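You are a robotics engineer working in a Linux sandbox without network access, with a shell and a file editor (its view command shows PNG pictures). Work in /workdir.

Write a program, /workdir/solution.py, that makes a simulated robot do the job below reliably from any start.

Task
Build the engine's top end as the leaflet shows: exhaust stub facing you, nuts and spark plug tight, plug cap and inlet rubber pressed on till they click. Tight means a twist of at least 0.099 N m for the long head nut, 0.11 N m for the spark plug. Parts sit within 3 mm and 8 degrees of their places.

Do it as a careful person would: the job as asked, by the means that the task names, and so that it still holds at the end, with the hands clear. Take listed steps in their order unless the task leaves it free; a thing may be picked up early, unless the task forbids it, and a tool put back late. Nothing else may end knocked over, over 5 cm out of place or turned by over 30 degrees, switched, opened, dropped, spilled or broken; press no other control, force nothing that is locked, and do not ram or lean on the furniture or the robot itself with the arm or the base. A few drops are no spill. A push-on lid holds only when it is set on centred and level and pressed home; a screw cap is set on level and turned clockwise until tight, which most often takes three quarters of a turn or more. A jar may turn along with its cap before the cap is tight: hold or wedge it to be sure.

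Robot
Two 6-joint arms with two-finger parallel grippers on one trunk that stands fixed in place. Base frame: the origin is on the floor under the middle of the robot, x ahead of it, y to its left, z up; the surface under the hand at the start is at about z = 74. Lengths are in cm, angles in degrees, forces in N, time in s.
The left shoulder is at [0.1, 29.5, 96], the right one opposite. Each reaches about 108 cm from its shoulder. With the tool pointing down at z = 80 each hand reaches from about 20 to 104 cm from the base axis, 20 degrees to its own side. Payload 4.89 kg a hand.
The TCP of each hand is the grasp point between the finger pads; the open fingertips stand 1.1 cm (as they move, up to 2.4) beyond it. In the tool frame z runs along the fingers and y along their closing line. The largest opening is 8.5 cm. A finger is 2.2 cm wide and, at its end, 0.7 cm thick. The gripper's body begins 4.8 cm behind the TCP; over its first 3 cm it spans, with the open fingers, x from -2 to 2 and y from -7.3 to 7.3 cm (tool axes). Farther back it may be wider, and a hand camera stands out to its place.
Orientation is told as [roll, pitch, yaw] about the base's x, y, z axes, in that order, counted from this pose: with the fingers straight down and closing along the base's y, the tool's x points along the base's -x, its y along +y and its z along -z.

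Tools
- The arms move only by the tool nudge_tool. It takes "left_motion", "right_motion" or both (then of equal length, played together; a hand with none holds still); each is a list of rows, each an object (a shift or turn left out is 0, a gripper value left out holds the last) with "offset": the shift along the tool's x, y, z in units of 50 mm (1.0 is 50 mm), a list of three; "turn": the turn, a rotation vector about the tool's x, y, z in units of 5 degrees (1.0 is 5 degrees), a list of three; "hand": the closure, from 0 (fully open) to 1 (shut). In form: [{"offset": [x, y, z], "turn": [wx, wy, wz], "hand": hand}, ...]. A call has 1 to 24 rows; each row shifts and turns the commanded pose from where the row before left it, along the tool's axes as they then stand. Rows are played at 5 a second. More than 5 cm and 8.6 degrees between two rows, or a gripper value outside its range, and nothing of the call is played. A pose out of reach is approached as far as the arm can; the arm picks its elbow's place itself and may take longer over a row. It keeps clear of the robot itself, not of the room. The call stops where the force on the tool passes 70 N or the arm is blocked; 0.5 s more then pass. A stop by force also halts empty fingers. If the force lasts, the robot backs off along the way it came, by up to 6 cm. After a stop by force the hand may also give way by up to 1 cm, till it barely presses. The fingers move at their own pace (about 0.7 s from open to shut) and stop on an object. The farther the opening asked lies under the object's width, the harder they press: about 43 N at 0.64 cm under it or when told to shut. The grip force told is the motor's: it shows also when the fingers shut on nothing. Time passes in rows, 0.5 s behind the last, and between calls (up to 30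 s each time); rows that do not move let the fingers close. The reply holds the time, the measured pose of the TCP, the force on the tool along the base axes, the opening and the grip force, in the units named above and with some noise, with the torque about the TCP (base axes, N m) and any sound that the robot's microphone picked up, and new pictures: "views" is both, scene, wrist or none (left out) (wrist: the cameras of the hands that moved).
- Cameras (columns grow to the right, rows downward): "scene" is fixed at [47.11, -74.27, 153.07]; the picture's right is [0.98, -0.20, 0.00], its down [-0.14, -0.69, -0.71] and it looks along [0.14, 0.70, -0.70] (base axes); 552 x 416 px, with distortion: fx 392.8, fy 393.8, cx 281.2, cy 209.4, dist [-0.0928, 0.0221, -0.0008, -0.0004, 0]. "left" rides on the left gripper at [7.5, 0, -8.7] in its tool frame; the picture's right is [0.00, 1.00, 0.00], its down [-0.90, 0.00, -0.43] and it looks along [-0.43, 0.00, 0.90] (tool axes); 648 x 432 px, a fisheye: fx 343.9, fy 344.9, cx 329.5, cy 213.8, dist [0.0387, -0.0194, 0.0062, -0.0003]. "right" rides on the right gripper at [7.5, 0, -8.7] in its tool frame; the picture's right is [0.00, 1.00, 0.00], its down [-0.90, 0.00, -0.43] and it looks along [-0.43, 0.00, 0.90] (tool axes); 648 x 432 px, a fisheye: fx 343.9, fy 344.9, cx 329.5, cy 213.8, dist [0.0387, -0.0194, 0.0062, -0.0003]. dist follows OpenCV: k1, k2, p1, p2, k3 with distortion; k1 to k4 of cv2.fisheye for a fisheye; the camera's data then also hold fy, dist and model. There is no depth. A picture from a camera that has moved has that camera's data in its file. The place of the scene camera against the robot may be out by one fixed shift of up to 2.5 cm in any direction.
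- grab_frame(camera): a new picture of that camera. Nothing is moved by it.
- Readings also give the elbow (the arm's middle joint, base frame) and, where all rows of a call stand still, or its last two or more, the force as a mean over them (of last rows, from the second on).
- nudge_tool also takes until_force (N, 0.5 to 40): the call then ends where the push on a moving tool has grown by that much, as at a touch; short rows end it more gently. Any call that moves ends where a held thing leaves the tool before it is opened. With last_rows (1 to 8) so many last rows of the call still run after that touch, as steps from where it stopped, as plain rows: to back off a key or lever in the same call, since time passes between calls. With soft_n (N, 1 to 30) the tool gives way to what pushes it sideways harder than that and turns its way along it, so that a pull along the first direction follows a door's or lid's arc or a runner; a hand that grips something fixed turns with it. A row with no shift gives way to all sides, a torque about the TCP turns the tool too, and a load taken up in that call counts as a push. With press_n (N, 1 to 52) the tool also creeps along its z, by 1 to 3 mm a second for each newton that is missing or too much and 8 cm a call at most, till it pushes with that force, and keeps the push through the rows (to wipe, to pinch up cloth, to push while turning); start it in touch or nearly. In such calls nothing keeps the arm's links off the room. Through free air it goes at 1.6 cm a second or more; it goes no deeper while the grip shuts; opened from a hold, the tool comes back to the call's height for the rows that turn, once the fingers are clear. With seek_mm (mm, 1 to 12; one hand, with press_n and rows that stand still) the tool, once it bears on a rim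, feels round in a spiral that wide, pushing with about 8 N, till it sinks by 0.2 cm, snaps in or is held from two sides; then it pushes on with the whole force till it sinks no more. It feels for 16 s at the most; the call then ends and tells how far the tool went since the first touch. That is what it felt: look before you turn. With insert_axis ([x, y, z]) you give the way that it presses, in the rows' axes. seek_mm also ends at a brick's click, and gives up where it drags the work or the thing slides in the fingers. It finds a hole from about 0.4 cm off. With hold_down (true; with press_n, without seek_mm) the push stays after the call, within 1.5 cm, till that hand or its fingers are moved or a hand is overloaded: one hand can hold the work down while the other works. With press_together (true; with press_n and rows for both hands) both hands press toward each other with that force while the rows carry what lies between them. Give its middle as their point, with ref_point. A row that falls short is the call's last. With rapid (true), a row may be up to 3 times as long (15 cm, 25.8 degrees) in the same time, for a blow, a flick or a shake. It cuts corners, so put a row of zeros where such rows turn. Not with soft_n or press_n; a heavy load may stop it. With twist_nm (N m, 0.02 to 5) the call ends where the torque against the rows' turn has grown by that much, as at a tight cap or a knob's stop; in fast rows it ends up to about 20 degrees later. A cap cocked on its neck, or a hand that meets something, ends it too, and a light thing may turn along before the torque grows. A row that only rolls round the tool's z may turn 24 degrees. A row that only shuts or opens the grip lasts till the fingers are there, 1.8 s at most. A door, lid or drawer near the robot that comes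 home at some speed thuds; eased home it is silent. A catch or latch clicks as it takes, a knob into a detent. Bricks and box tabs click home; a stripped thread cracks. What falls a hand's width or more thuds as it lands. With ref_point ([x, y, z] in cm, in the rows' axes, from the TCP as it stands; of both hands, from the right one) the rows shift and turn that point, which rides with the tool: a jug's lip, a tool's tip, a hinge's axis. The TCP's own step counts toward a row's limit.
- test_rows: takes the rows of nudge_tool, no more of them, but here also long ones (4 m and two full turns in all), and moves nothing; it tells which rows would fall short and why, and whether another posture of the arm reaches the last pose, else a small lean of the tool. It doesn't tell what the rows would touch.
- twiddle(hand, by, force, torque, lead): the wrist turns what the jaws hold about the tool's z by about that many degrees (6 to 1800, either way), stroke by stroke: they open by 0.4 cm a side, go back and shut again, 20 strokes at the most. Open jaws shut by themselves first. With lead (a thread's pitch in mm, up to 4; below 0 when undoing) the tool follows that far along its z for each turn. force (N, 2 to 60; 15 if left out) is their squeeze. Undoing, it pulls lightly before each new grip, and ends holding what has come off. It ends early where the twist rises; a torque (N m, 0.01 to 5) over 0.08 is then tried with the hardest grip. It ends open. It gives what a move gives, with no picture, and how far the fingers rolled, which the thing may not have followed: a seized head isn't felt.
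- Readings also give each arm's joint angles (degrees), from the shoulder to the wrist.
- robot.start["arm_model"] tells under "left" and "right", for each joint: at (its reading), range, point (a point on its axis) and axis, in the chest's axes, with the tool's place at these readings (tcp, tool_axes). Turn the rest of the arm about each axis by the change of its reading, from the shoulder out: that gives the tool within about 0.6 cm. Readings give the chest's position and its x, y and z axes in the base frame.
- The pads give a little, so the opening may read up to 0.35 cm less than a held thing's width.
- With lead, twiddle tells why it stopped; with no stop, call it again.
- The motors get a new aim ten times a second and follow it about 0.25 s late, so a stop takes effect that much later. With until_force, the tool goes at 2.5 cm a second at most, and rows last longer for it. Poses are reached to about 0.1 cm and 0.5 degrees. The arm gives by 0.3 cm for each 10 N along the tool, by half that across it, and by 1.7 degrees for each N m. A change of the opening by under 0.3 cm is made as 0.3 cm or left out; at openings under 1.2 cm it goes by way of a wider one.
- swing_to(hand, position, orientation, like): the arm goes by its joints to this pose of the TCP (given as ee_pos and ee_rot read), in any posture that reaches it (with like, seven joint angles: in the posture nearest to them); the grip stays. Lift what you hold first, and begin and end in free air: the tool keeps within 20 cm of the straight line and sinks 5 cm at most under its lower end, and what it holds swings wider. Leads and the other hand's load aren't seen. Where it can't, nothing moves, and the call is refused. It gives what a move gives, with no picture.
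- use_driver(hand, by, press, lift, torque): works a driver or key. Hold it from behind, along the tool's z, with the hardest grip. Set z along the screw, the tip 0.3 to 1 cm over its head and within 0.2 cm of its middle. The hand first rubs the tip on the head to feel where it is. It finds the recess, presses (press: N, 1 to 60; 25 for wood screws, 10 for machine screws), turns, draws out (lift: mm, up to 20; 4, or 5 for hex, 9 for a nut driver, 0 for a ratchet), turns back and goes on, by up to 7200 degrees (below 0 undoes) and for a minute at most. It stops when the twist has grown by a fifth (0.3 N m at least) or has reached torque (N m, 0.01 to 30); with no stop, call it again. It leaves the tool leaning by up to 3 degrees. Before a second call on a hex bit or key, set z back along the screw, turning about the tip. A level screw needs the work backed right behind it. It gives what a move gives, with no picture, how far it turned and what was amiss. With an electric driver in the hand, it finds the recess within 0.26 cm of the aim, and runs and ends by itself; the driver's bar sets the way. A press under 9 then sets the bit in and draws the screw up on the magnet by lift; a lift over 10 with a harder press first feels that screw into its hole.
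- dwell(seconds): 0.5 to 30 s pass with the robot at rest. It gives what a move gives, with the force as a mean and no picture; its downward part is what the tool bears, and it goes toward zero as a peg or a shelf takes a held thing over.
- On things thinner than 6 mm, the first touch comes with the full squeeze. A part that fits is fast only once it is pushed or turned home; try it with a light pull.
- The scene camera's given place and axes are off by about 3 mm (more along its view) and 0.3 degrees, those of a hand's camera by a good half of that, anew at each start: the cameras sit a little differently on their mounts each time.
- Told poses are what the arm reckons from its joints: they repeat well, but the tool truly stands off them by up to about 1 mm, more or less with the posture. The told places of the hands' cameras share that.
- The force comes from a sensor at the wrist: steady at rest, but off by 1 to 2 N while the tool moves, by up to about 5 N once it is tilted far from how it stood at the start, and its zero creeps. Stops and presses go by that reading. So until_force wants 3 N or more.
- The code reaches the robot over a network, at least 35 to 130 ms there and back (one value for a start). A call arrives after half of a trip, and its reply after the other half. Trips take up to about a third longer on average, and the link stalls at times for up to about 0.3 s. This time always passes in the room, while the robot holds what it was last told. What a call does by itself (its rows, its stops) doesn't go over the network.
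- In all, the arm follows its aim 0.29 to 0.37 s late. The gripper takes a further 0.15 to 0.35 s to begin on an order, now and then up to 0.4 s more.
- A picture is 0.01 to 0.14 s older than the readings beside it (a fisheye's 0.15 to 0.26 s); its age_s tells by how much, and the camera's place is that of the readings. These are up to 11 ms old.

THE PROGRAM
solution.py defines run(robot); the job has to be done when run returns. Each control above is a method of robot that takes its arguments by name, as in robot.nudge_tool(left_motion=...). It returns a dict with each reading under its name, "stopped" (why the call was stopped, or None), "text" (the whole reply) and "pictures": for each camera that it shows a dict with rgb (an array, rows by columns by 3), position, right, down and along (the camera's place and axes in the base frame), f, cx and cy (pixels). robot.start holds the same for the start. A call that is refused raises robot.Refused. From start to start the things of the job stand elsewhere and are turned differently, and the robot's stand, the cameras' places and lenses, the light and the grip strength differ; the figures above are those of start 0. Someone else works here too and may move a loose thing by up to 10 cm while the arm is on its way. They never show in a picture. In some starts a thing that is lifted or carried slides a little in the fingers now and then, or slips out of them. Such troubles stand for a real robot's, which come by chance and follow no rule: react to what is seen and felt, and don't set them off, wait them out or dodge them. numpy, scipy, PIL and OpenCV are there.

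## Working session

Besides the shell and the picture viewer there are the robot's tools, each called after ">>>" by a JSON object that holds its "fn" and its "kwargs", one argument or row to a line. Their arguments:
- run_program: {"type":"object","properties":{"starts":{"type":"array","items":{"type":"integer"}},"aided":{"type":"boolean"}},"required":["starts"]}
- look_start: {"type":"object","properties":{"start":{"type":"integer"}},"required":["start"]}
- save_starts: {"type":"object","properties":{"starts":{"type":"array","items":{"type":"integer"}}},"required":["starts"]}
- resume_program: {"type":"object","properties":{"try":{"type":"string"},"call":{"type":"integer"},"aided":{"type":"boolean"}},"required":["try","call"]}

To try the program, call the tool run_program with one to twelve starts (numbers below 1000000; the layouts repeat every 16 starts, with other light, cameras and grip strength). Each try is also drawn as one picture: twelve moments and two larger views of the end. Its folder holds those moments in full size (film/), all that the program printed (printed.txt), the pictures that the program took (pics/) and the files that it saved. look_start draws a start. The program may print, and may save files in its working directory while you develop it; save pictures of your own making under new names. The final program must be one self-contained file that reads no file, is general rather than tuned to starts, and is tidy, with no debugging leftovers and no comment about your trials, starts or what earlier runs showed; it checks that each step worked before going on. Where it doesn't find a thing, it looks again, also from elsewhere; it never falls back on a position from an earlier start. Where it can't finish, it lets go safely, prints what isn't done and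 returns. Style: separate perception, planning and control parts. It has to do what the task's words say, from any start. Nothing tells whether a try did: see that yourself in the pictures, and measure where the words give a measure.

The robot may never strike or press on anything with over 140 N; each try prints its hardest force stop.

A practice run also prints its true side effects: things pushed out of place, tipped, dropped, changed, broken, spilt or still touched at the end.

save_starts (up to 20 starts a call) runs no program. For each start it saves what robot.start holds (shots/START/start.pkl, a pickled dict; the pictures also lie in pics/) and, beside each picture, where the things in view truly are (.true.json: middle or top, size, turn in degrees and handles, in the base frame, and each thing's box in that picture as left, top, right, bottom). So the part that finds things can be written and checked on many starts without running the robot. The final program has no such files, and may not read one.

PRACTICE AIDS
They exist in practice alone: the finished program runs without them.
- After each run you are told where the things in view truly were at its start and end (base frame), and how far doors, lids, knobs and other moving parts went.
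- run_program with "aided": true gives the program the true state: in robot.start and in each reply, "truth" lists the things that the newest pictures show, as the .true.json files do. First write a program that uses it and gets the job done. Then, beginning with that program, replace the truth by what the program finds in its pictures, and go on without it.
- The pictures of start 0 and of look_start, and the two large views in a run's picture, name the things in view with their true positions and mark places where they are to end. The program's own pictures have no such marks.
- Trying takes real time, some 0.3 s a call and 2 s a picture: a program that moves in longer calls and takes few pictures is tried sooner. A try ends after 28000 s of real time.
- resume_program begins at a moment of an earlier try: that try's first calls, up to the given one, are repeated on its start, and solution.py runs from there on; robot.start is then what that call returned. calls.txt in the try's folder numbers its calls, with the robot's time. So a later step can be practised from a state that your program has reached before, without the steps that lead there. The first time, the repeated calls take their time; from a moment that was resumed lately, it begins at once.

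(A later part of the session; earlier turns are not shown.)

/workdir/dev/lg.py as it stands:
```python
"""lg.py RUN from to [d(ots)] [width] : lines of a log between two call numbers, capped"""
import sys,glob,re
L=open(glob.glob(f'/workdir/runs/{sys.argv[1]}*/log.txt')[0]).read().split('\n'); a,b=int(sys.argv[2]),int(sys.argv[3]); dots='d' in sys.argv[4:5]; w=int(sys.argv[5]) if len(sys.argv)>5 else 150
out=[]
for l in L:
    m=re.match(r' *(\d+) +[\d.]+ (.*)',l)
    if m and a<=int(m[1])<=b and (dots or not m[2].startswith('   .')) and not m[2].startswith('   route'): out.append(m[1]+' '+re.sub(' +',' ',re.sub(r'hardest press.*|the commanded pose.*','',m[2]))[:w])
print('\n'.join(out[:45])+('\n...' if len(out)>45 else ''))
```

>>> {"fn": "run_program", "kwargs": {
  "starts": [33,37,43,32,34,35,36,38,40,41,44,45],
  "aided": true
}}

```text
start 33: the program ran to its end; ended at 2400 s after 1149 calls; force stops 0; side effects: none; picture: runs/034_start33/film.png
truly, at the start (base frame, cm): green base gasket middle [87.1, 20.5, 75.8], turned -94.0 degrees; copper head gasket middle [88.1, 34.5, 75.8], turned -94.0 degrees; cylinder barrel middle [65.3, 16.6, 77.4], turned -162.0 degrees; cylinder head middle [67.7, 37.1, 75.3], turned 176.0 degrees; dowel sleeve middle [68.7, -24.7, 75.7], turned 47.0 degrees; dowel sleeve middle [63.1, -6.2, 74.8], turned -151.0 degrees; head washer middle [71.5, -21.0, 75.8], turned -90.0 degrees; head washer middle [71.6, -26.5, 75.8], turned -90.0 degrees; head washer middle [71.6, -32.0, 75.8], turned -90.0 degrees; head washer middle [71.6, -37.5, 75.8], turned -90.0 degrees; long head nut middle [62.9, -47.8, 74.6], turned -65.0 degrees; long head nut middle [80.8, -17.7, 75.5], turned 91.0 degrees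; long head nut middle [85.3, -44.4, 74.6], turned -93.0 degrees; spark plug middle [56.3, -17.3, 75.0], turned 105.0 degrees; red plug cap middle [83.3, -16.0, 75.6], turned 147.0 degrees; inlet rubber middle [59.6, -35.9, 76.0], turned -156.0 degrees
truly, at the end (base frame, cm): green base gasket middle [79.5, 3.0, 87.9], turned -91.0 degrees; cylinder barrel middle [78.2, 3.0, 91.4], turned -90.0 degrees; cylinder head middle [79.5, 2.9, 96.3], turned 90.0 degrees; head washer middle [76.6, 0.1, 96.3], turned -91.0 degrees; head washer middle [76.6, 5.9, 96.3], turned -92.0 degrees; head washer middle [82.4, 5.8, 96.3], turned 91.0 degrees; head washer middle [82.4, 0.0, 96.3], turned 88.0 degrees; long head nut middle [76.6, 0.1, 97.8], turned -103.0 degrees; long head nut middle [82.4, 0.1, 97.8], turned -99.0 degrees; long head nut middle [76.6, 5.9, 97.8], turned -78.0 degrees; long head nut middle [82.4, 5.9, 97.8], turned -105.0 degrees; spark plug middle [79.5, 2.9, 99.3], turned -135.0 degrees; red plug cap middle [79.5, 2.9, 101.4], turned -23.0 degrees; inlet rubber middle [79.5, -6.8, 87.5], turned -144.0 degrees
Trying again: the barrel slipped out.
Trying again: the head slipped out.
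Trying again: the head does not go on.
Trying again: the fingers met something on their way down.
Trying again: the fingers met something on their way down.
Trying again: the fingers met something on their way down.
Trying again: the thread does not take hold.
The top end is built.
calls 1149 views 134 real 3152 cpu 278

start 37: the program ran to its end; ended at 542 s after 252 calls; force stops 0; side effects: none; picture: runs/034_start37/film.png
truly, at the start (base frame, cm): green base gasket middle [90.6, 22.8, 75.8], turned -88.0 degrees; copper head gasket middle [90.0, 36.8, 75.8], turned -88.0 degrees; cylinder barrel middle [70.2, 22.2, 77.4], turned -164.0 degrees; cylinder head middle [71.3, 39.0, 75.3], turned -116.0 degrees; dowel sleeve middle [66.4, 0.7, 74.8], turned 141.0 degrees; dowel sleeve middle [62.7, -29.2, 74.8], turned -41.0 degrees; head washer middle [76.0, -22.0, 75.8], turned -90.0 degrees; head washer middle [76.0, -27.5, 75.8], turned -90.0 degrees; head washer middle [76.0, -33.0, 75.8], turned -90.0 degrees; head washer middle [76.0, -38.5, 75.8], turned -90.0 degrees; long head nut middle [78.5, -2.0, 75.4], turned -178.0 degrees; long head nut middle [71.5, -34.3, 75.5], turned 79.0 degrees; long head nut middle [73.0, -4.0, 74.6], turned 120.0 degrees; long head nut middle [95.6, -18.7, 74.6], turned 21.0 degrees; spark plug middle [89.2, -38.0, 75.9], turned -150.0 degrees; red plug cap middle [65.1, -13.9, 75.0], turned -49.0 degrees
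truly, at the end (base frame, cm): green base gasket middle [90.6, 22.8, 75.8], turned -88.0 degrees; copper head gasket middle [90.0, 36.8, 75.8], turned -88.0 degrees; cylinder barrel middle [70.2, 22.2, 77.4], turned -164.0 degrees; cylinder head middle [71.3, 39.0, 75.3], turned -116.0 degrees; dowel sleeve middle [81.6, 5.9, 88.1], turned 7.0 degrees; dowel sleeve middle [87.4, 0.1, 88.1], turned 128.0 degrees; head washer middle [76.0, -22.0, 75.8], turned -90.0 degrees; head washer middle [76.0, -27.5, 75.8], turned -90.0 degrees; head washer middle [76.0, -33.0, 75.8], turned -90.0 degrees; head washer middle [76.0, -38.5, 75.8], turned -90.0 degrees; long head nut middle [78.5, -2.0, 75.4], turned -178.0 degrees; long head nut middle [71.5, -34.3, 75.5], turned 79.0 degrees; long head nut middle [73.0, -4.0, 74.6], turned 120.0 degrees; long head nut middle [95.6, -18.7, 74.6], turned 21.0 degrees; spark plug middle [89.2, -38.0, 75.9], turned -150.0 degrees; red plug cap middle [65.1, -13.9, 75.0], turned -49.0 degrees
Trying again: the fingers missed the inlet rubber.
Trying again: the fingers missed the dowel.
Trying again: the dowel stands proud of its seat.
Trying again: the dowel stands proud of its seat.
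Trying again: the fingers met something on their way down.
Trying again: the dowel stands proud of its seat.
Stopped: the fingers met something on their way down. Not done: dowel, green gasket, barrel, copper gasket, head, washer, washer, washer, washer, head nut, head nut, head nut, head nut, spark plug, plug cap.
calls 252 views 39 real 739 cpu 82

start 43: the program ran to its end; ended at 2016 s after 834 calls; force stops 0; side effects: none; picture: runs/034_start43/film.png
truly, at the start (base frame, cm): green base gasket middle [79.5, 22.7, 75.8], turned -87.0 degrees; copper head gasket middle [78.9, 36.7, 75.8], turned -87.0 degrees; cylinder barrel middle [60.5, 18.2, 77.4], turned 112.0 degrees; cylinder head middle [64.4, 35.4, 75.3], turned -100.0 degrees; dowel sleeve middle [90.5, -6.6, 74.8], turned 90.0 degrees; dowel sleeve middle [84.7, -37.7, 74.8], turned 10.0 degrees; head washer middle [63.4, -21.6, 75.8], turned -92.0 degrees; head washer middle [63.2, -27.1, 75.8], turned -92.0 degrees; head washer middle [63.0, -32.6, 75.8], turned -92.0 degrees; head washer middle [62.8, -38.1, 75.8], turned -92.0 degrees; long head nut middle [82.2, -3.5, 74.6], turned -6.0 degrees; long head nut middle [90.0, -23.4, 74.6], turned -44.0 degrees; long head nut middle [83.5, -20.2, 74.6], turned -14.0 degrees; long head nut middle [67.0, -6.4, 74.6], turned 163.0 degrees; spark plug middle [88.1, 5.9, 75.0], turned 161.0 degrees; red plug cap middle [88.6, -13.9, 75.0], turned 122.0 degrees
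truly, at the end (base frame, cm): green base gasket middle [74.5, 3.0, 87.9], turned -90.0 degrees; cylinder barrel middle [73.3, 3.0, 91.4], turned -90.0 degrees; cylinder head middle [74.5, 3.0, 96.3], turned -91.0 degrees; head washer middle [71.6, 5.9, 96.3], turned -89.0 degrees; head washer middle [77.4, 5.8, 96.3], turned 91.0 degrees; head washer middle [71.6, 0.1, 96.3], turned -90.0 degrees; head washer middle [77.4, 0.1, 96.3], turned 88.0 degrees; long head nut middle [71.6, 0.1, 97.8], turned 137.0 degrees; long head nut middle [71.6, 5.9, 97.8], turned -87.0 degrees; long head nut middle [77.4, 0.1, 97.8], turned 141.0 degrees; long head nut middle [77.4, 5.9, 97.8], turned 19.0 degrees; spark plug middle [74.5, 3.0, 99.3], turned 59.0 degrees; red plug cap middle [74.5, 3.0, 101.4], turned -120.0 degrees; inlet rubber middle [74.5, -6.8, 87.5], turned 0.0 degrees
Trying again: the right arm did not get through (stopped in row 9 (right hand): the held thing left the tool; the commanded pose is now the measured one).
Trying again: the fingers missed the head nut.
Trying again: the head nut slipped out.
The top end is built.
calls 834 views 125 real 2642 cpu 295

start 32: the program ran to its end; ended at 1766 s after 736 calls; force stops 0; side effects: none; picture: runs/034_start32/film.png
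truly, at the start (base frame, cm): green base gasket middle [76.5, 23.3, 75.8], turned -76.0 degrees; copper head gasket middle [73.1, 36.9, 75.8], turned -76.0 degrees; cylinder barrel middle [54.4, 16.9, 77.4], turned -113.0 degrees; cylinder head middle [55.7, 35.2, 75.3], turned 46.0 degrees; dowel sleeve middle [78.3, -27.1, 75.7], turned 19.0 degrees; dowel sleeve middle [45.9, -21.7, 74.8], turned 155.0 degrees; head washer middle [67.4, -27.8, 75.8], turned -82.0 degrees; head washer middle [68.2, -33.2, 75.8], turned -82.0 degrees; head washer middle [69.0, -38.6, 75.8], turned -82.0 degrees; head washer middle [69.8, -44.1, 75.8], turned -82.0 degrees; long head nut middle [50.7, -21.2, 74.6], turned 38.0 degrees; long head nut middle [78.8, -5.7, 74.6], turned -177.0 degrees; long head nut middle [56.9, -8.5, 74.6], turned 151.0 degrees; long head nut middle [83.3, -4.1, 74.6], turned 151.0 degrees; spark plug middle [60.9, 2.5, 75.0], turned 165.0 degrees; red plug cap middle [59.3, -40.5, 75.9], turned -47.0 degrees
truly, at the end (base frame, cm): green base gasket middle [69.5, 2.9, 87.9], turned -90.0 degrees; cylinder barrel middle [68.2, 2.9, 91.4], turned -90.0 degrees; cylinder head middle [69.5, 3.0, 96.3], turned 90.0 degrees; head washer middle [66.6, 5.9, 96.3], turned -90.0 degrees; head washer middle [66.6, 0.1, 96.3], turned -89.0 degrees; head washer middle [72.4, 5.9, 96.3], turned 88.0 degrees; long head nut middle [66.6, 5.9, 97.8], turned -106.0 degrees; long head nut middle [72.4, 5.9, 97.8], turned -109.0 degrees; long head nut middle [66.6, 0.1, 97.8], turned 78.0 degrees; long head nut middle [72.4, 0.1, 97.8], turned -103.0 degrees; spark plug middle [69.5, 3.0, 99.3], turned -13.0 degrees; red plug cap middle [69.5, 3.0, 101.4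], turned -121.0 degrees; inlet rubber middle [69.5, -6.8, 87.5], turned -118.0 degrees
Trying again: the fingers missed the inlet rubber.
The top end is built.
calls 736 views 112 real 2421 cpu 264

start 34: the program ran to its end; ended at 2657 s after 1094 calls; force stops 0; side effects: none; picture: runs/034_start34/film.png
truly, at the start (base frame, cm): green base gasket middle [83.8, 23.7, 75.8], turned -97.0 degrees; copper head gasket middle [85.5, 37.6, 75.8], turned -97.0 degrees; cylinder barrel middle [63.2, 18.1, 77.4], turned -108.0 degrees; cylinder head middle [64.9, 33.3, 75.3], turned -42.0 degrees; dowel sleeve middle [67.1, -6.7, 74.6], turned 90.0 degrees; dowel sleeve middle [88.8, -39.4, 75.7], turned -174.0 degrees; head washer middle [74.8, -25.4, 75.8], turned -109.0 degrees; head washer middle [73.0, -30.6, 75.8], turned -109.0 degrees; head washer middle [71.2, -35.8, 75.8], turned -109.0 degrees; head washer middle [69.4, -41.0, 75.8], turned -109.0 degrees; long head nut middle [54.1, -1.4, 74.6], turned -12.0 degrees; long head nut middle [87.3, -26.9, 75.5], turned -117.0 degrees; long head nut middle [64.8, -42.0, 75.5], turned 37.0 degrees; long head nut middle [57.4, -7.0, 74.6], turned 123.0 degrees; spark plug middle [85.6, 9.1, 75.0], turned 31.0 degrees; red plug cap middle [69.8, -47.0, 75.0], turned -100.0 degrees
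truly, at the end (base frame, cm): green base gasket middle [74.5, 3.0, 87.9], turned -90.0 degrees; cylinder barrel middle [73.3, 3.0, 91.4], turned -92.0 degrees; cylinder head middle [74.4, 2.9, 96.3], turned -90.0 degrees; head washer middle [71.6, 5.8, 96.3], turned 87.0 degrees; head washer middle [71.6, 0.0, 96.3], turned -92.0 degrees; head washer middle [77.4, 5.9, 96.3], turned 90.0 degrees; long head nut middle [77.4, 0.1, 97.8], turned 90.0 degrees; long head nut middle [77.4, 5.9, 97.8], turned -103.0 degrees; long head nut middle [71.6, 0.1, 97.8], turned 82.0 degrees; long head nut middle [71.6, 5.9, 97.8], turned -99.0 degrees; spark plug middle [74.4, 2.9, 99.3], turned 92.0 degrees; red plug cap middle [74.4, 2.9, 101.4], turned -128.0 degrees; inlet rubber middle [74.5, -6.8, 87.5], turned -85.0 degrees
Trying again: the dowel is not where it seemed to be.
Trying again: the dowel is not where it seemed to be.
Trying again: the dowel is not where it seemed to be.
Trying again: the dowel is not where it seemed to be.
Trying again: the dowel is not where it seemed to be.
Trying again: the dowel is not where it seemed to be.
Trying again: the dowel is not where it seemed to be.
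Trying again: the dowel is not where it seemed to be.
Trying again: the dowel is not where it seemed to be.
Trying again: the dowel is not where it seemed to be.
Trying again: the dowel is not where it seemed to be.
Trying again: the dowel is not where it seemed to be.
Trying again: the dowel is not where it seemed to be.
The top end is built.
calls 1094 views 221 real 3488 cpu 460

start 35: the program ran to its end; ended at 1704 s after 695 calls; force stops 0; side effects: none; picture: runs/034_start35/film.png
truly, at the start (base frame, cm): green base gasket middle [84.6, 19.4, 75.8], turned -87.0 degrees; copper head gasket middle [83.9, 33.4, 75.8], turned -87.0 degrees; cylinder barrel middle [63.0, 8.7, 77.4], turned 127.0 degrees; cylinder head middle [64.8, 25.5, 75.3], turned 173.0 degrees; dowel sleeve middle [83.5, -27.7, 75.7], turned -100.0 degrees; dowel sleeve middle [84.7, -32.0, 75.7], turned 0.0 degrees; head washer middle [71.4, -20.2, 75.8], turned -84.0 degrees; head washer middle [71.9, -25.6, 75.8], turned -84.0 degrees; head washer middle [72.5, -31.1, 75.8], turned -84.0 degrees; head washer middle [73.0, -36.6, 75.8], turned -84.0 degrees; long head nut middle [75.6, -25.6, 75.5], turned 40.0 degrees; long head nut middle [81.6, -39.5, 75.5], turned -58.0 degrees; long head nut middle [62.5, -21.6, 75.5], turned 9.0 degrees; long head nut middle [89.5, -45.2, 74.6], turned -17.0 degrees; spark plug middle [68.1, -31.7, 75.9], turned -26.0 degrees; red plug cap middle [56.6, -37.8, 75.0], turned 7.0 degrees
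truly, at the end (base frame, cm): green base gasket middle [74.6, 3.0, 87.9], turned -91.0 degrees; cylinder barrel middle [73.3, 3.0, 91.4], turned -90.0 degrees; cylinder head middle [74.5, 3.0, 96.3], turned 90.0 degrees; head washer middle [71.6, 5.8, 96.3], turned 91.0 degrees; head washer middle [77.4, 0.1, 96.3], turned -93.0 degrees; head washer middle [71.6, 0.0, 96.3], turned 90.0 degrees; long head nut middle [77.4, 5.9, 97.8], turned -104.0 degrees; long head nut middle [77.4, 0.1, 97.8], turned -105.0 degrees; long head nut middle [71.6, 0.1, 97.8], turned 75.0 degrees; long head nut middle [71.6, 5.9, 97.8], turned -107.0 degrees; spark plug middle [74.5, 3.0, 99.3], turned -75.0 degrees; red plug cap middle [74.5, 3.0, 101.4], turned -108.0 degrees; inlet rubber middle [74.5, -6.8, 87.5], turned 155.0 degrees
The top end is built.
calls 695 views 103 real 2364 cpu 199

start 36: the program ran to its end; ended at 2516 s after 1028 calls; force stops 0; side effects: none; picture: runs/034_start36/film.png
truly, at the start (base frame, cm): green base gasket middle [80.5, 23.6, 75.8], turned -86.0 degrees; copper head gasket middle [79.5, 37.6, 75.8], turned -86.0 degrees; cylinder barrel middle [63.0, 20.4, 77.4], turned -127.0 degrees; cylinder head middle [64.0, 36.4, 75.3], turned -131.0 degrees; dowel sleeve middle [62.6, -6.5, 74.8], turned 108.0 degrees; dowel sleeve middle [66.9, 3.9, 74.8], turned 123.0 degrees; head washer middle [66.0, -22.0, 75.8], turned -90.0 degrees; head washer middle [66.0, -27.5, 75.8], turned -90.0 degrees; head washer middle [66.0, -33.0, 75.8], turned -90.0 degrees; head washer middle [66.0, -38.5, 75.8], turned -90.0 degrees; long head nut middle [68.8, -41.2, 75.5], turned 179.0 degrees; long head nut middle [66.1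, -9.2, 74.6], turned 149.0 degrees; long head nut middle [66.3, -15.2, 74.6], turned -147.0 degrees; long head nut middle [58.6, -13.9, 74.6], turned -70.0 degrees; spark plug middle [74.3, -47.5, 75.0], turned 78.0 degrees; red plug cap middle [82.8, -43.9, 75.5], turned -108.0 degrees
truly, at the end (base frame, cm): green base gasket middle [74.5, 3.0, 87.9], turned -90.0 degrees; cylinder barrel middle [73.2, 3.0, 91.4], turned -90.0 degrees; cylinder head middle [74.5, 3.0, 96.3], turned -90.0 degrees; head washer middle [71.6, 5.8, 96.3], turned -91.0 degrees; head washer middle [77.4, 5.8, 96.3], turned -89.0 degrees; head washer middle [71.5, 0.1, 96.3], turned 90.0 degrees; long head nut middle [71.6, 0.1, 97.8], turned -127.0 degrees; long head nut middle [71.6, 5.9, 97.8], turned 20.0 degrees; long head nut middle [77.4, 0.1, 97.8], turned 94.0 degrees; long head nut middle [77.4, 5.9, 97.8], turned -101.0 degrees; spark plug middle [74.5, 3.0, 99.3], turned -90.0 degrees; red plug cap middle [74.5, 3.0, 101.4], turned -113.0 degrees; inlet rubber middle [74.5, -6.8, 87.5], turned -131.0 degrees
Trying again: the fingers missed the inlet rubber.
Trying again: the right arm did not get through (stopped in row 14 (right hand): the held thing left the tool; the commanded pose is now the measured one).
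Trying again: the fingers missed the dowel.
Trying again: the dowel cannot be taken there.
Trying again: the left arm has no free way.
Trying again: the barrel slipped out.
Trying again: the barrel does not go on.
Trying again: the right arm did not get through (stopped in row 13 (right hand): the held thing left the tool; the commanded pose is now the measured one).
The top end is built.
calls 1028 views 177 real 3230 cpu 384

start 38: the program ran to its end; ended at 1884 s after 787 calls; force stops 0; side effects: none; picture: runs/034_start38/film.png
truly, at the start (base frame, cm): green base gasket middle [74.1, 23.8, 75.8], turned -79.0 degrees; copper head gasket middle [71.4, 37.6, 75.8], turned -79.0 degrees; cylinder barrel middle [83.6, 8.1, 77.4], turned -173.0 degrees; cylinder head middle [54.7, 12.3, 75.3], turned 106.0 degrees; dowel sleeve middle [56.8, -4.2, 74.8], turned -112.0 degrees; dowel sleeve middle [79.4, -19.7, 75.7], turned 146.0 degrees; head washer middle [61.0, -22.0, 75.8], turned -90.0 degrees; head washer middle [61.0, -27.5, 75.8], turned -90.0 degrees; head washer middle [61.0, -33.0, 75.8], turned -90.0 degrees; head washer middle [61.0, -38.5, 75.8], turned -90.0 degrees; long head nut middle [48.3, -5.5, 74.6], turned -7.0 degrees; long head nut middle [74.8, -17.4, 75.2], turned 90.0 degrees; long head nut middle [52.4, -8.4, 74.6], turned -59.0 degrees; long head nut middle [48.5, -22.5, 74.6], turned -116.0 degrees; spark plug middle [66.8, -25.3, 75.9], turned 99.0 degrees; red plug cap middle [83.1, -31.3, 75.0], turned -49.0 degrees
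truly, at the end (base frame, cm): green base gasket middle [69.5, 3.0, 87.9], turned -90.0 degrees; cylinder barrel middle [68.3, 3.0, 91.4], turned -90.0 degrees; cylinder head middle [69.6, 3.0, 96.3], turned 90.0 degrees; head washer middle [66.6, 5.9, 96.3], turned -90.0 degrees; head washer middle [72.4, 5.9, 96.3], turned -90.0 degrees; head washer middle [66.6, 0.0, 96.3], turned -91.0 degrees; long head nut middle [66.6, 0.1, 97.8], turned 19.0 degrees; long head nut middle [72.4, 5.9, 97.8], turned -98.0 degrees; long head nut middle [66.6, 5.9, 97.8], turned -92.0 degrees; long head nut middle [72.4, 0.1, 97.8], turned 98.0 degrees; spark plug middle [69.6, 3.0, 99.3], turned -28.0 degrees; red plug cap middle [69.6, 3.0, 101.4], turned -69.0 degrees; inlet rubber middle [69.5, -6.8, 87.5], turned -144.0 degrees
Trying again: the dowel has moved.
Trying again: the left arm did not get through (stopped in row 23 (left hand): the held thing left the tool; the commanded pose is now the measured one).
Trying again: the spark plug slipped out.
The top end is built.
calls 787 views 121 real 2579 cpu 276

start 40: the program ran to its end; ended at 1945 s after 836 calls; force stops 1, the hardest at 70 N; side effects: none; picture: runs/034_start40/film.png
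truly, at the start (base frame, cm): green base gasket middle [84.3, 19.5, 75.8], turned -101.0 degrees; copper head gasket middle [86.9, 33.3, 75.8], turned -101.0 degrees; cylinder barrel middle [61.2, 18.8, 77.4], turned -69.0 degrees; cylinder head middle [57.2, 36.8, 75.3], turned 5.0 degrees; dowel sleeve middle [92.9, -13.4, 74.8], turned -99.0 degrees; dowel sleeve middle [74.8, -46.9, 74.8], turned -42.0 degrees; head washer middle [66.0, -22.0, 75.8], turned -90.0 degrees; head washer middle [66.0, -27.5, 75.8], turned -90.0 degrees; head washer middle [66.0, -33.0, 75.8], turned -90.0 degrees; head washer middle [66.0, -38.5, 75.8], turned -90.0 degrees; long head nut middle [76.9, -21.6, 75.5], turned -165.0 degrees; long head nut middle [88.8, -23.0, 74.6], turned -109.0 degrees; long head nut middle [57.2, -13.9, 74.6], turned 21.0 degrees; long head nut middle [57.6, -36.2, 75.5], turned -85.0 degrees; spark plug middle [63.0, -47.1, 75.0], turned 53.0 degrees; red plug cap middle [60.0, -8.8, 75.0], turned -174.0 degrees
truly, at the end (base frame, cm): green base gasket middle [74.5, 3.1, 87.9], turned -91.0 degrees; cylinder barrel middle [73.2, 3.0, 91.4], turned -90.0 degrees; cylinder head middle [74.5, 3.0, 96.3], turned -90.0 degrees; head washer middle [71.6, 5.9, 96.3], turned -91.0 degrees; head washer middle [77.4, 0.0, 96.3], turned -91.0 degrees; head washer middle [71.6, 0.1, 96.3], turned -90.0 degrees; long head nut middle [77.4, 5.9, 97.8], turned -103.0 degrees; long head nut middle [77.4, 0.1, 97.8], turned -103.0 degrees; long head nut middle [71.6, 0.1, 97.8], turned 76.0 degrees; long head nut middle [71.6, 5.9, 97.8], turned -98.0 degrees; spark plug middle [74.5, 3.0, 99.3], turned -80.0 degrees; red plug cap middle [74.5, 3.0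, 101.4], turned -120.0 degrees; inlet rubber middle [74.5, -6.8, 87.5], turned -161.0 degrees
Trying again: the dowel stands proud of its seat.
Trying again: the dowel stands proud of its seat.
Trying again: the barrel does not go on.
Trying again: the left arm did not get through (stopped in row 14 (left hand): the held thing left the tool; the commanded pose is now the measured one).
The top end is built.
calls 836 views 116 real 2720 cpu 211

start 41: the program ran to its end; ended at 2178 s after 931 calls; force stops 0; side effects: none; picture: runs/034_start41/film.png
truly, at the start (base frame, cm): green base gasket middle [80.6, 22.2, 75.8], turned -105.0 degrees; copper head gasket middle [84.1, 35.8, 75.8], turned -105.0 degrees; cylinder barrel middle [63.8, 19.7, 77.4], turned 69.0 degrees; cylinder head middle [59.3, -1.1, 75.3], turned -166.0 degrees; dowel sleeve middle [98.3, -36.6, 74.8], turned -133.0 degrees; dowel sleeve middle [51.3, -10.5, 74.8], turned -119.0 degrees; head washer middle [66.0, -22.0, 75.8], turned -90.0 degrees; head washer middle [66.0, -27.5, 75.8], turned -90.0 degrees; head washer middle [66.0, -33.0, 75.8], turned -90.0 degrees; head washer middle [66.0, -38.5, 75.8], turned -90.0 degrees; long head nut middle [55.7, -11.1, 74.6], turned 172.0 degrees; long head nut middle [69.2, -10.5, 75.4], turned -136.0 degrees; long head nut middle [54.0, -19.3, 74.6], turned 155.0 degrees; long head nut middle [92.9, -39.9, 74.6], turned -101.0 degrees; spark plug middle [82.9, -7.5, 75.0], turned 109.0 degrees; red plug cap middle [75.8, -19.8, 75.9], turned -180.0 degrees
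truly, at the end (base frame, cm): green base gasket middle [74.4, 2.9, 87.9], turned -179.0 degrees; cylinder barrel middle [73.2, 2.9, 91.4], turned -89.0 degrees; cylinder head middle [74.5, 3.0, 96.3], turned -91.0 degrees; head washer middle [71.6, 5.9, 96.3], turned -91.0 degrees; head washer middle [71.6, 0.1, 96.3], turned -90.0 degrees; head washer middle [77.4, 0.1, 96.3], turned -91.0 degrees; long head nut middle [71.6, 0.1, 97.8], turned 81.0 degrees; long head nut middle [71.6, 5.9, 97.8], turned 91.0 degrees; long head nut middle [77.4, 0.1, 97.8], turned 151.0 degrees; spark plug middle [74.5, 3.0, 99.3], turned -56.0 degrees; red plug cap middle [74.5, 3.0, 101.4], turned -53.0 degrees; inlet rubber middle [74.5, -6.8, 87.5], turned -10.0 degrees
Trying again: the barrel does not go on.
Trying again: the barrel slipped out.
Trying again: the left arm did not get through (stopped in row 6 (left hand): the held thing left the tool; the commanded pose is now the measured one).
Trying again: the right arm did not get through (stopped in row 15 (right hand): the held thing left the tool; the commanded pose is now the measured one).
Trying again: the right arm did not get through (stopped in row 10 (right hand): the held thing left the tool; the commanded pose is now the measured one).
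Trying again: the fingers missed the spark plug.
The top end is built.
calls 931 views 140 real 3046 cpu 267

start 44: the program ran to its end; ended at 1831 s after 766 calls; force stops 0; side effects: none; picture: runs/034_start44/film.png
truly, at the start (base frame, cm): green base gasket middle [85.8, 21.6, 75.8], turned -85.0 degrees; copper head gasket middle [84.7, 35.5, 75.8], turned -85.0 degrees; cylinder barrel middle [58.2, 3.5, 77.4], turned -97.0 degrees; cylinder head middle [66.9, 21.5, 75.3], turned 45.0 degrees; dowel sleeve middle [66.7, -32.3, 75.7], turned -155.0 degrees; dowel sleeve middle [88.2, -28.0, 74.8], turned 137.0 degrees; head washer middle [68.4, -16.8, 75.8], turned -108.0 degrees; head washer middle [66.7, -22.0, 75.8], turned -108.0 degrees; head washer middle [65.0, -27.2, 75.8], turned -108.0 degrees; head washer middle [63.3, -32.5, 75.8], turned -108.0 degrees; long head nut middle [60.5, -6.1, 74.6], turned 160.0 degrees; long head nut middle [72.0, -44.3, 74.6], turned 159.0 degrees; long head nut middle [72.7, -22.3, 75.5], turned 73.0 degrees; long head nut middle [76.7, -29.1, 75.5], turned 112.0 degrees; spark plug middle [88.8, -1.5, 75.0], turned -107.0 degrees; red plug cap middle [85.3, -30.6, 75.0], turned 53.0 degrees
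truly, at the end (base frame, cm): green base gasket middle [74.5, 3.0, 87.9], turned -90.0 degrees; cylinder barrel middle [73.3, 3.0, 91.4], turned -90.0 degrees; cylinder head middle [74.5, 2.9, 96.3], turned 89.0 degrees; head washer middle [77.4, 5.9, 96.3], turned 89.0 degrees; head washer middle [77.3, 0.1, 96.3], turned -96.0 degrees; head washer middle [71.6, 0.1, 96.3], turned -93.0 degrees; head washer middle [71.6, 5.8, 96.3], turned 86.0 degrees; long head nut middle [77.4, 0.1, 97.8], turned 83.0 degrees; long head nut middle [71.6, 5.9, 97.8], turned -107.0 degrees; long head nut middle [77.4, 5.9, 97.8], turned -108.0 degrees; long head nut middle [71.6, 0.1, 97.8], turned -108.0 degrees; spark plug middle [74.5, 2.9, 99.3], turned -72.0 degrees; red plug cap middle [74.5, 2.9, 101.4], turned -121.0 degrees; inlet rubber middle [74.5, -6.8, 87.5], turned -144.0 degrees
Trying again: the barrel does not go on.
The top end is built.
calls 766 views 108 real 2633 cpu 204

start 45: the program ran to its end; ended at 2956 s after 1250 calls; force stops 0; side effects: none; picture: runs/034_start45/film.png
truly, at the start (base frame, cm): green base gasket middle [94.9, 20.2, 75.8], turned -68.0 degrees; copper head gasket middle [89.8, 33.2, 75.8], turned -68.0 degrees; cylinder barrel middle [68.8, 11.2, 77.4], turned 84.0 degrees; cylinder head middle [72.1, 30.3, 75.3], turned 112.0 degrees; dowel sleeve middle [64.6, -42.0, 75.7], turned -167.0 degrees; dowel sleeve middle [81.7, -15.1, 74.8], turned 34.0 degrees; head washer middle [75.1, -24.2, 75.8], turned -92.0 degrees; head washer middle [74.9, -29.6, 75.8], turned -92.0 degrees; head washer middle [74.7, -35.1, 75.8], turned -92.0 degrees; head washer middle [74.5, -40.6, 75.8], turned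 -92.0 degrees; long head nut middle [74.0, -5.3, 74.6], turned 22.0 degrees; long head nut middle [94.8, -7.6, 74.6], turned -126.0 degrees; long head nut middle [78.3, -44.6, 75.5], turned -89.0 degrees; long head nut middle [90.3, -34.9, 75.5], turned -42.0 degrees; spark plug middle [84.8, -34.3, 75.9], turned -2.0 degrees; red plug cap middle [75.6, -14.7, 75.0], turned 136.0 degrees
truly, at the end (base frame, cm): green base gasket middle [84.4, 3.0, 87.9], turned 0.0 degrees; cylinder barrel middle [83.2, 3.0, 91.4], turned -90.0 degrees; cylinder head middle [84.5, 3.0, 96.3], turned -90.0 degrees; head washer middle [81.6, 0.1, 96.3], turned 90.0 degrees; long head nut middle [87.4, 5.9, 97.8], turned -107.0 degrees; long head nut middle [81.6, 5.9, 97.8], turned -90.0 degrees; long head nut middle [87.4, 0.1, 97.8], turned -86.0 degrees; long head nut middle [81.6, 0.1, 97.8], turned -95.0 degrees; spark plug middle [84.5, 3.0, 99.3], turned -82.0 degrees; red plug cap middle [84.5, 3.0, 101.4], turned -150.0 degrees; inlet rubber middle [84.5, -6.8, 87.5], turned 150.0 degrees
Trying again: the dowel stands proud of its seat.
Trying again: the head does not go on.
Trying again: the thread does not take hold.
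The top end is built.
calls 1250 views 113 real 3899 cpu 184
```

```bash
cd /workdir; grep -n "seat_dowel" runs/034_start37/log.txt | head -3; python3 dev/lg.py 034_start37 165 215 d 150
```

```text
77: 102  220.4 -- seat_dowel
89: 120  263.4 done seat_dowel None
126: 169  363.3 -- seat_dowel
165  . r 21 {'until_force': 6} [87.23 -0.59 92.69] w 1.12 g 33.6 F [ 0.2 2.2 -1.1] Tz -0.02 stopped in row 21 (right hand): TOUCH
166  . r 3 {'until_force': 6} [87.25 -0.62 92.59] w 1.12 g 33.5 F [ 5.6 0.8 -1.4] Tz 0.08 stopped in row 3 (right hand): TOUCH
167  . r 4 {'press_n': 8, 'seek_mm': 3} [87.29 -0.63 90.59] w 1.12 g 33.6 F [1.5 2.7 1.3] Tz 0.02 the right tool went since the first touch: [0.02, 0.02, 
167 lowered [ 0.06 -0.07 13.66]
168  . r 2 [87.31 -0.7 90.54] w 2.0 g 0.1 F [ 1.8 0.6 -1.4] Tz 0.1 
169 -- seat_dowel
170  . r 16 [88.48 -4.02 95.39] w 2.52 g 0.1 F [-0.6 3.8 -1.1] Tz 0.05 
172 engine v35 d[-0.01 0.01] at [84.5 2.94]
175  . r 7 {'until_force': 5} [87.63 -0.87 90.8 ] w 2.52 g 0.1 F [-0.3 4.2 -1.1] Tz 0.09 
176  . r 2 [87.64 -0.87 90.81] w 1.2 g 33.7 F [ 0.2 4.8 -0.8] Tz 0.09 
177  . r 4 {'press_n': 14, 'seek_mm': 2} [87.67 -0.84 90.67] w 1.2 g 34.3 F [-1.6 4.3 0.4] Tz 0.05 the right tool went since the first touch: [0.03, 0.04,
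178  . r 2 [87.67 -0.84 90.67] w 2.6 g 0.1 F [-0.7 4.3 -0.8] Tz 0.04 
182  . r 2 [87.64 -0.88 92.07] w 0.76 g 20.8 F [-0.8 4.6 -1. ] Tz 0.06 
183  . r 8 {'press_n': 30} [87.63 -0.91 92.05] w 0.76 g 20.2 F [-2. 6.1 30.8] Tz 0.08 
184  . r 8 {'press_n': 40} [87.81 -1.49 90.61] w 1.04 g 20.4 F [-3.7 -6.9 36.1] Tz 0.15 
185  . r 8 {'press_n': 52} [87.87 -1.65 90.33] w 1.16 g 33.7 F [-2.8 -9.5 50.4] Tz 0.15 
190  . r 2 [87.86 -1.72 90.6 ] w 2.56 g 0.1 F [-0.4 4. -1.6] Tz 0.07 
191 SETBACK the dowel stands proud of its seat
191 -- seat_dowel
192  . r 4 [88.5 -4. 95.46] w 2.56 g 0.1 F [-0.4 4.3 -2. ] Tz 0.04 
194 engine v36 d[0. 0.02] at [84.5 2.95]
196  . r 7 {'until_force': 5} [87.65 -0.91 90.75] w 2.56 g 0.0 F [-0.7 4.4 -1.1] Tz 0.06 
197  . r 2 [87.68 -0.9 90.78] w 1.2 g 33.7 F [ 0.7 4.2 -0.9] Tz 0.05 
198  . r 4 {'press_n': 14, 'seek_mm': 2} [87.83 -0.96 90.62] w 1.12 g 33.0 F [-8.5 0.4 6.2] Tz 0.11 the right tool went since the first touch: [0.13, -0.0
200  . r 2 [87.84 -0.97 90.63] w 2.52 g 0.1 F [-0.8 4.7 -1.5] Tz 0.09 
203  . r 2 [87.67 -0.89 92.13] w 0.76 g 20.6 F [-1. 4. -1.3] Tz 0.01 
204  . r 8 {'press_n': 30} [87.66 -0.91 92.11] w 0.76 g 20.5 F [-2.6 5.2 29.5] Tz 0.04 
205  . r 8 {'press_n': 40} [87.79 -1.3 90.76] w 1.08 g 23.3 F [-2.6 -5. 23.2] Tz 0.13 
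206  . r 8 {'press_n': 52} [87.73 -1.31 90.31] w 1.12 g 33.7 F [-5.2 -2.7 53. ] Tz 0.11 
210  . r 2 [87.75 -1.27 90.35] w 2.52 g 0.0 F [-0.6 4.2 -1.6] Tz 0.06 
211 SETBACK the dowel stands proud of its seat
211 -- seat_dowel
212  . r 24 [85.96 -5.11 98.3 ] w 1.93 g 0.1 F [ 0. 3.4 -1.2] Tz -0.03 
215 engine v37 d[0.01 0.04] at [84.5 2.96]
```

```bash
cd /workdir && ls && wc -l src/*.py && ls tries | tail -30
```

```text
__pycache__
bak
bak.sh
build.py
dev
log.txt
mont.py
pics
pr.sh
runs
shots
solution.py
src
start0
v
   266 src/a_geometry.py
   273 src/b_shapes.py
   184 src/c_fit.py
   316 src/d_find.py
   157 src/e_plan1.py
    40 src/e_plan2_sight.py
   401 src/e_plan3_grasp.py
   240 src/f_control.py
   166 src/g_scout.py
   425 src/h_job.py
  2468 totalls: cannot access 'tries': No such file or directory
```

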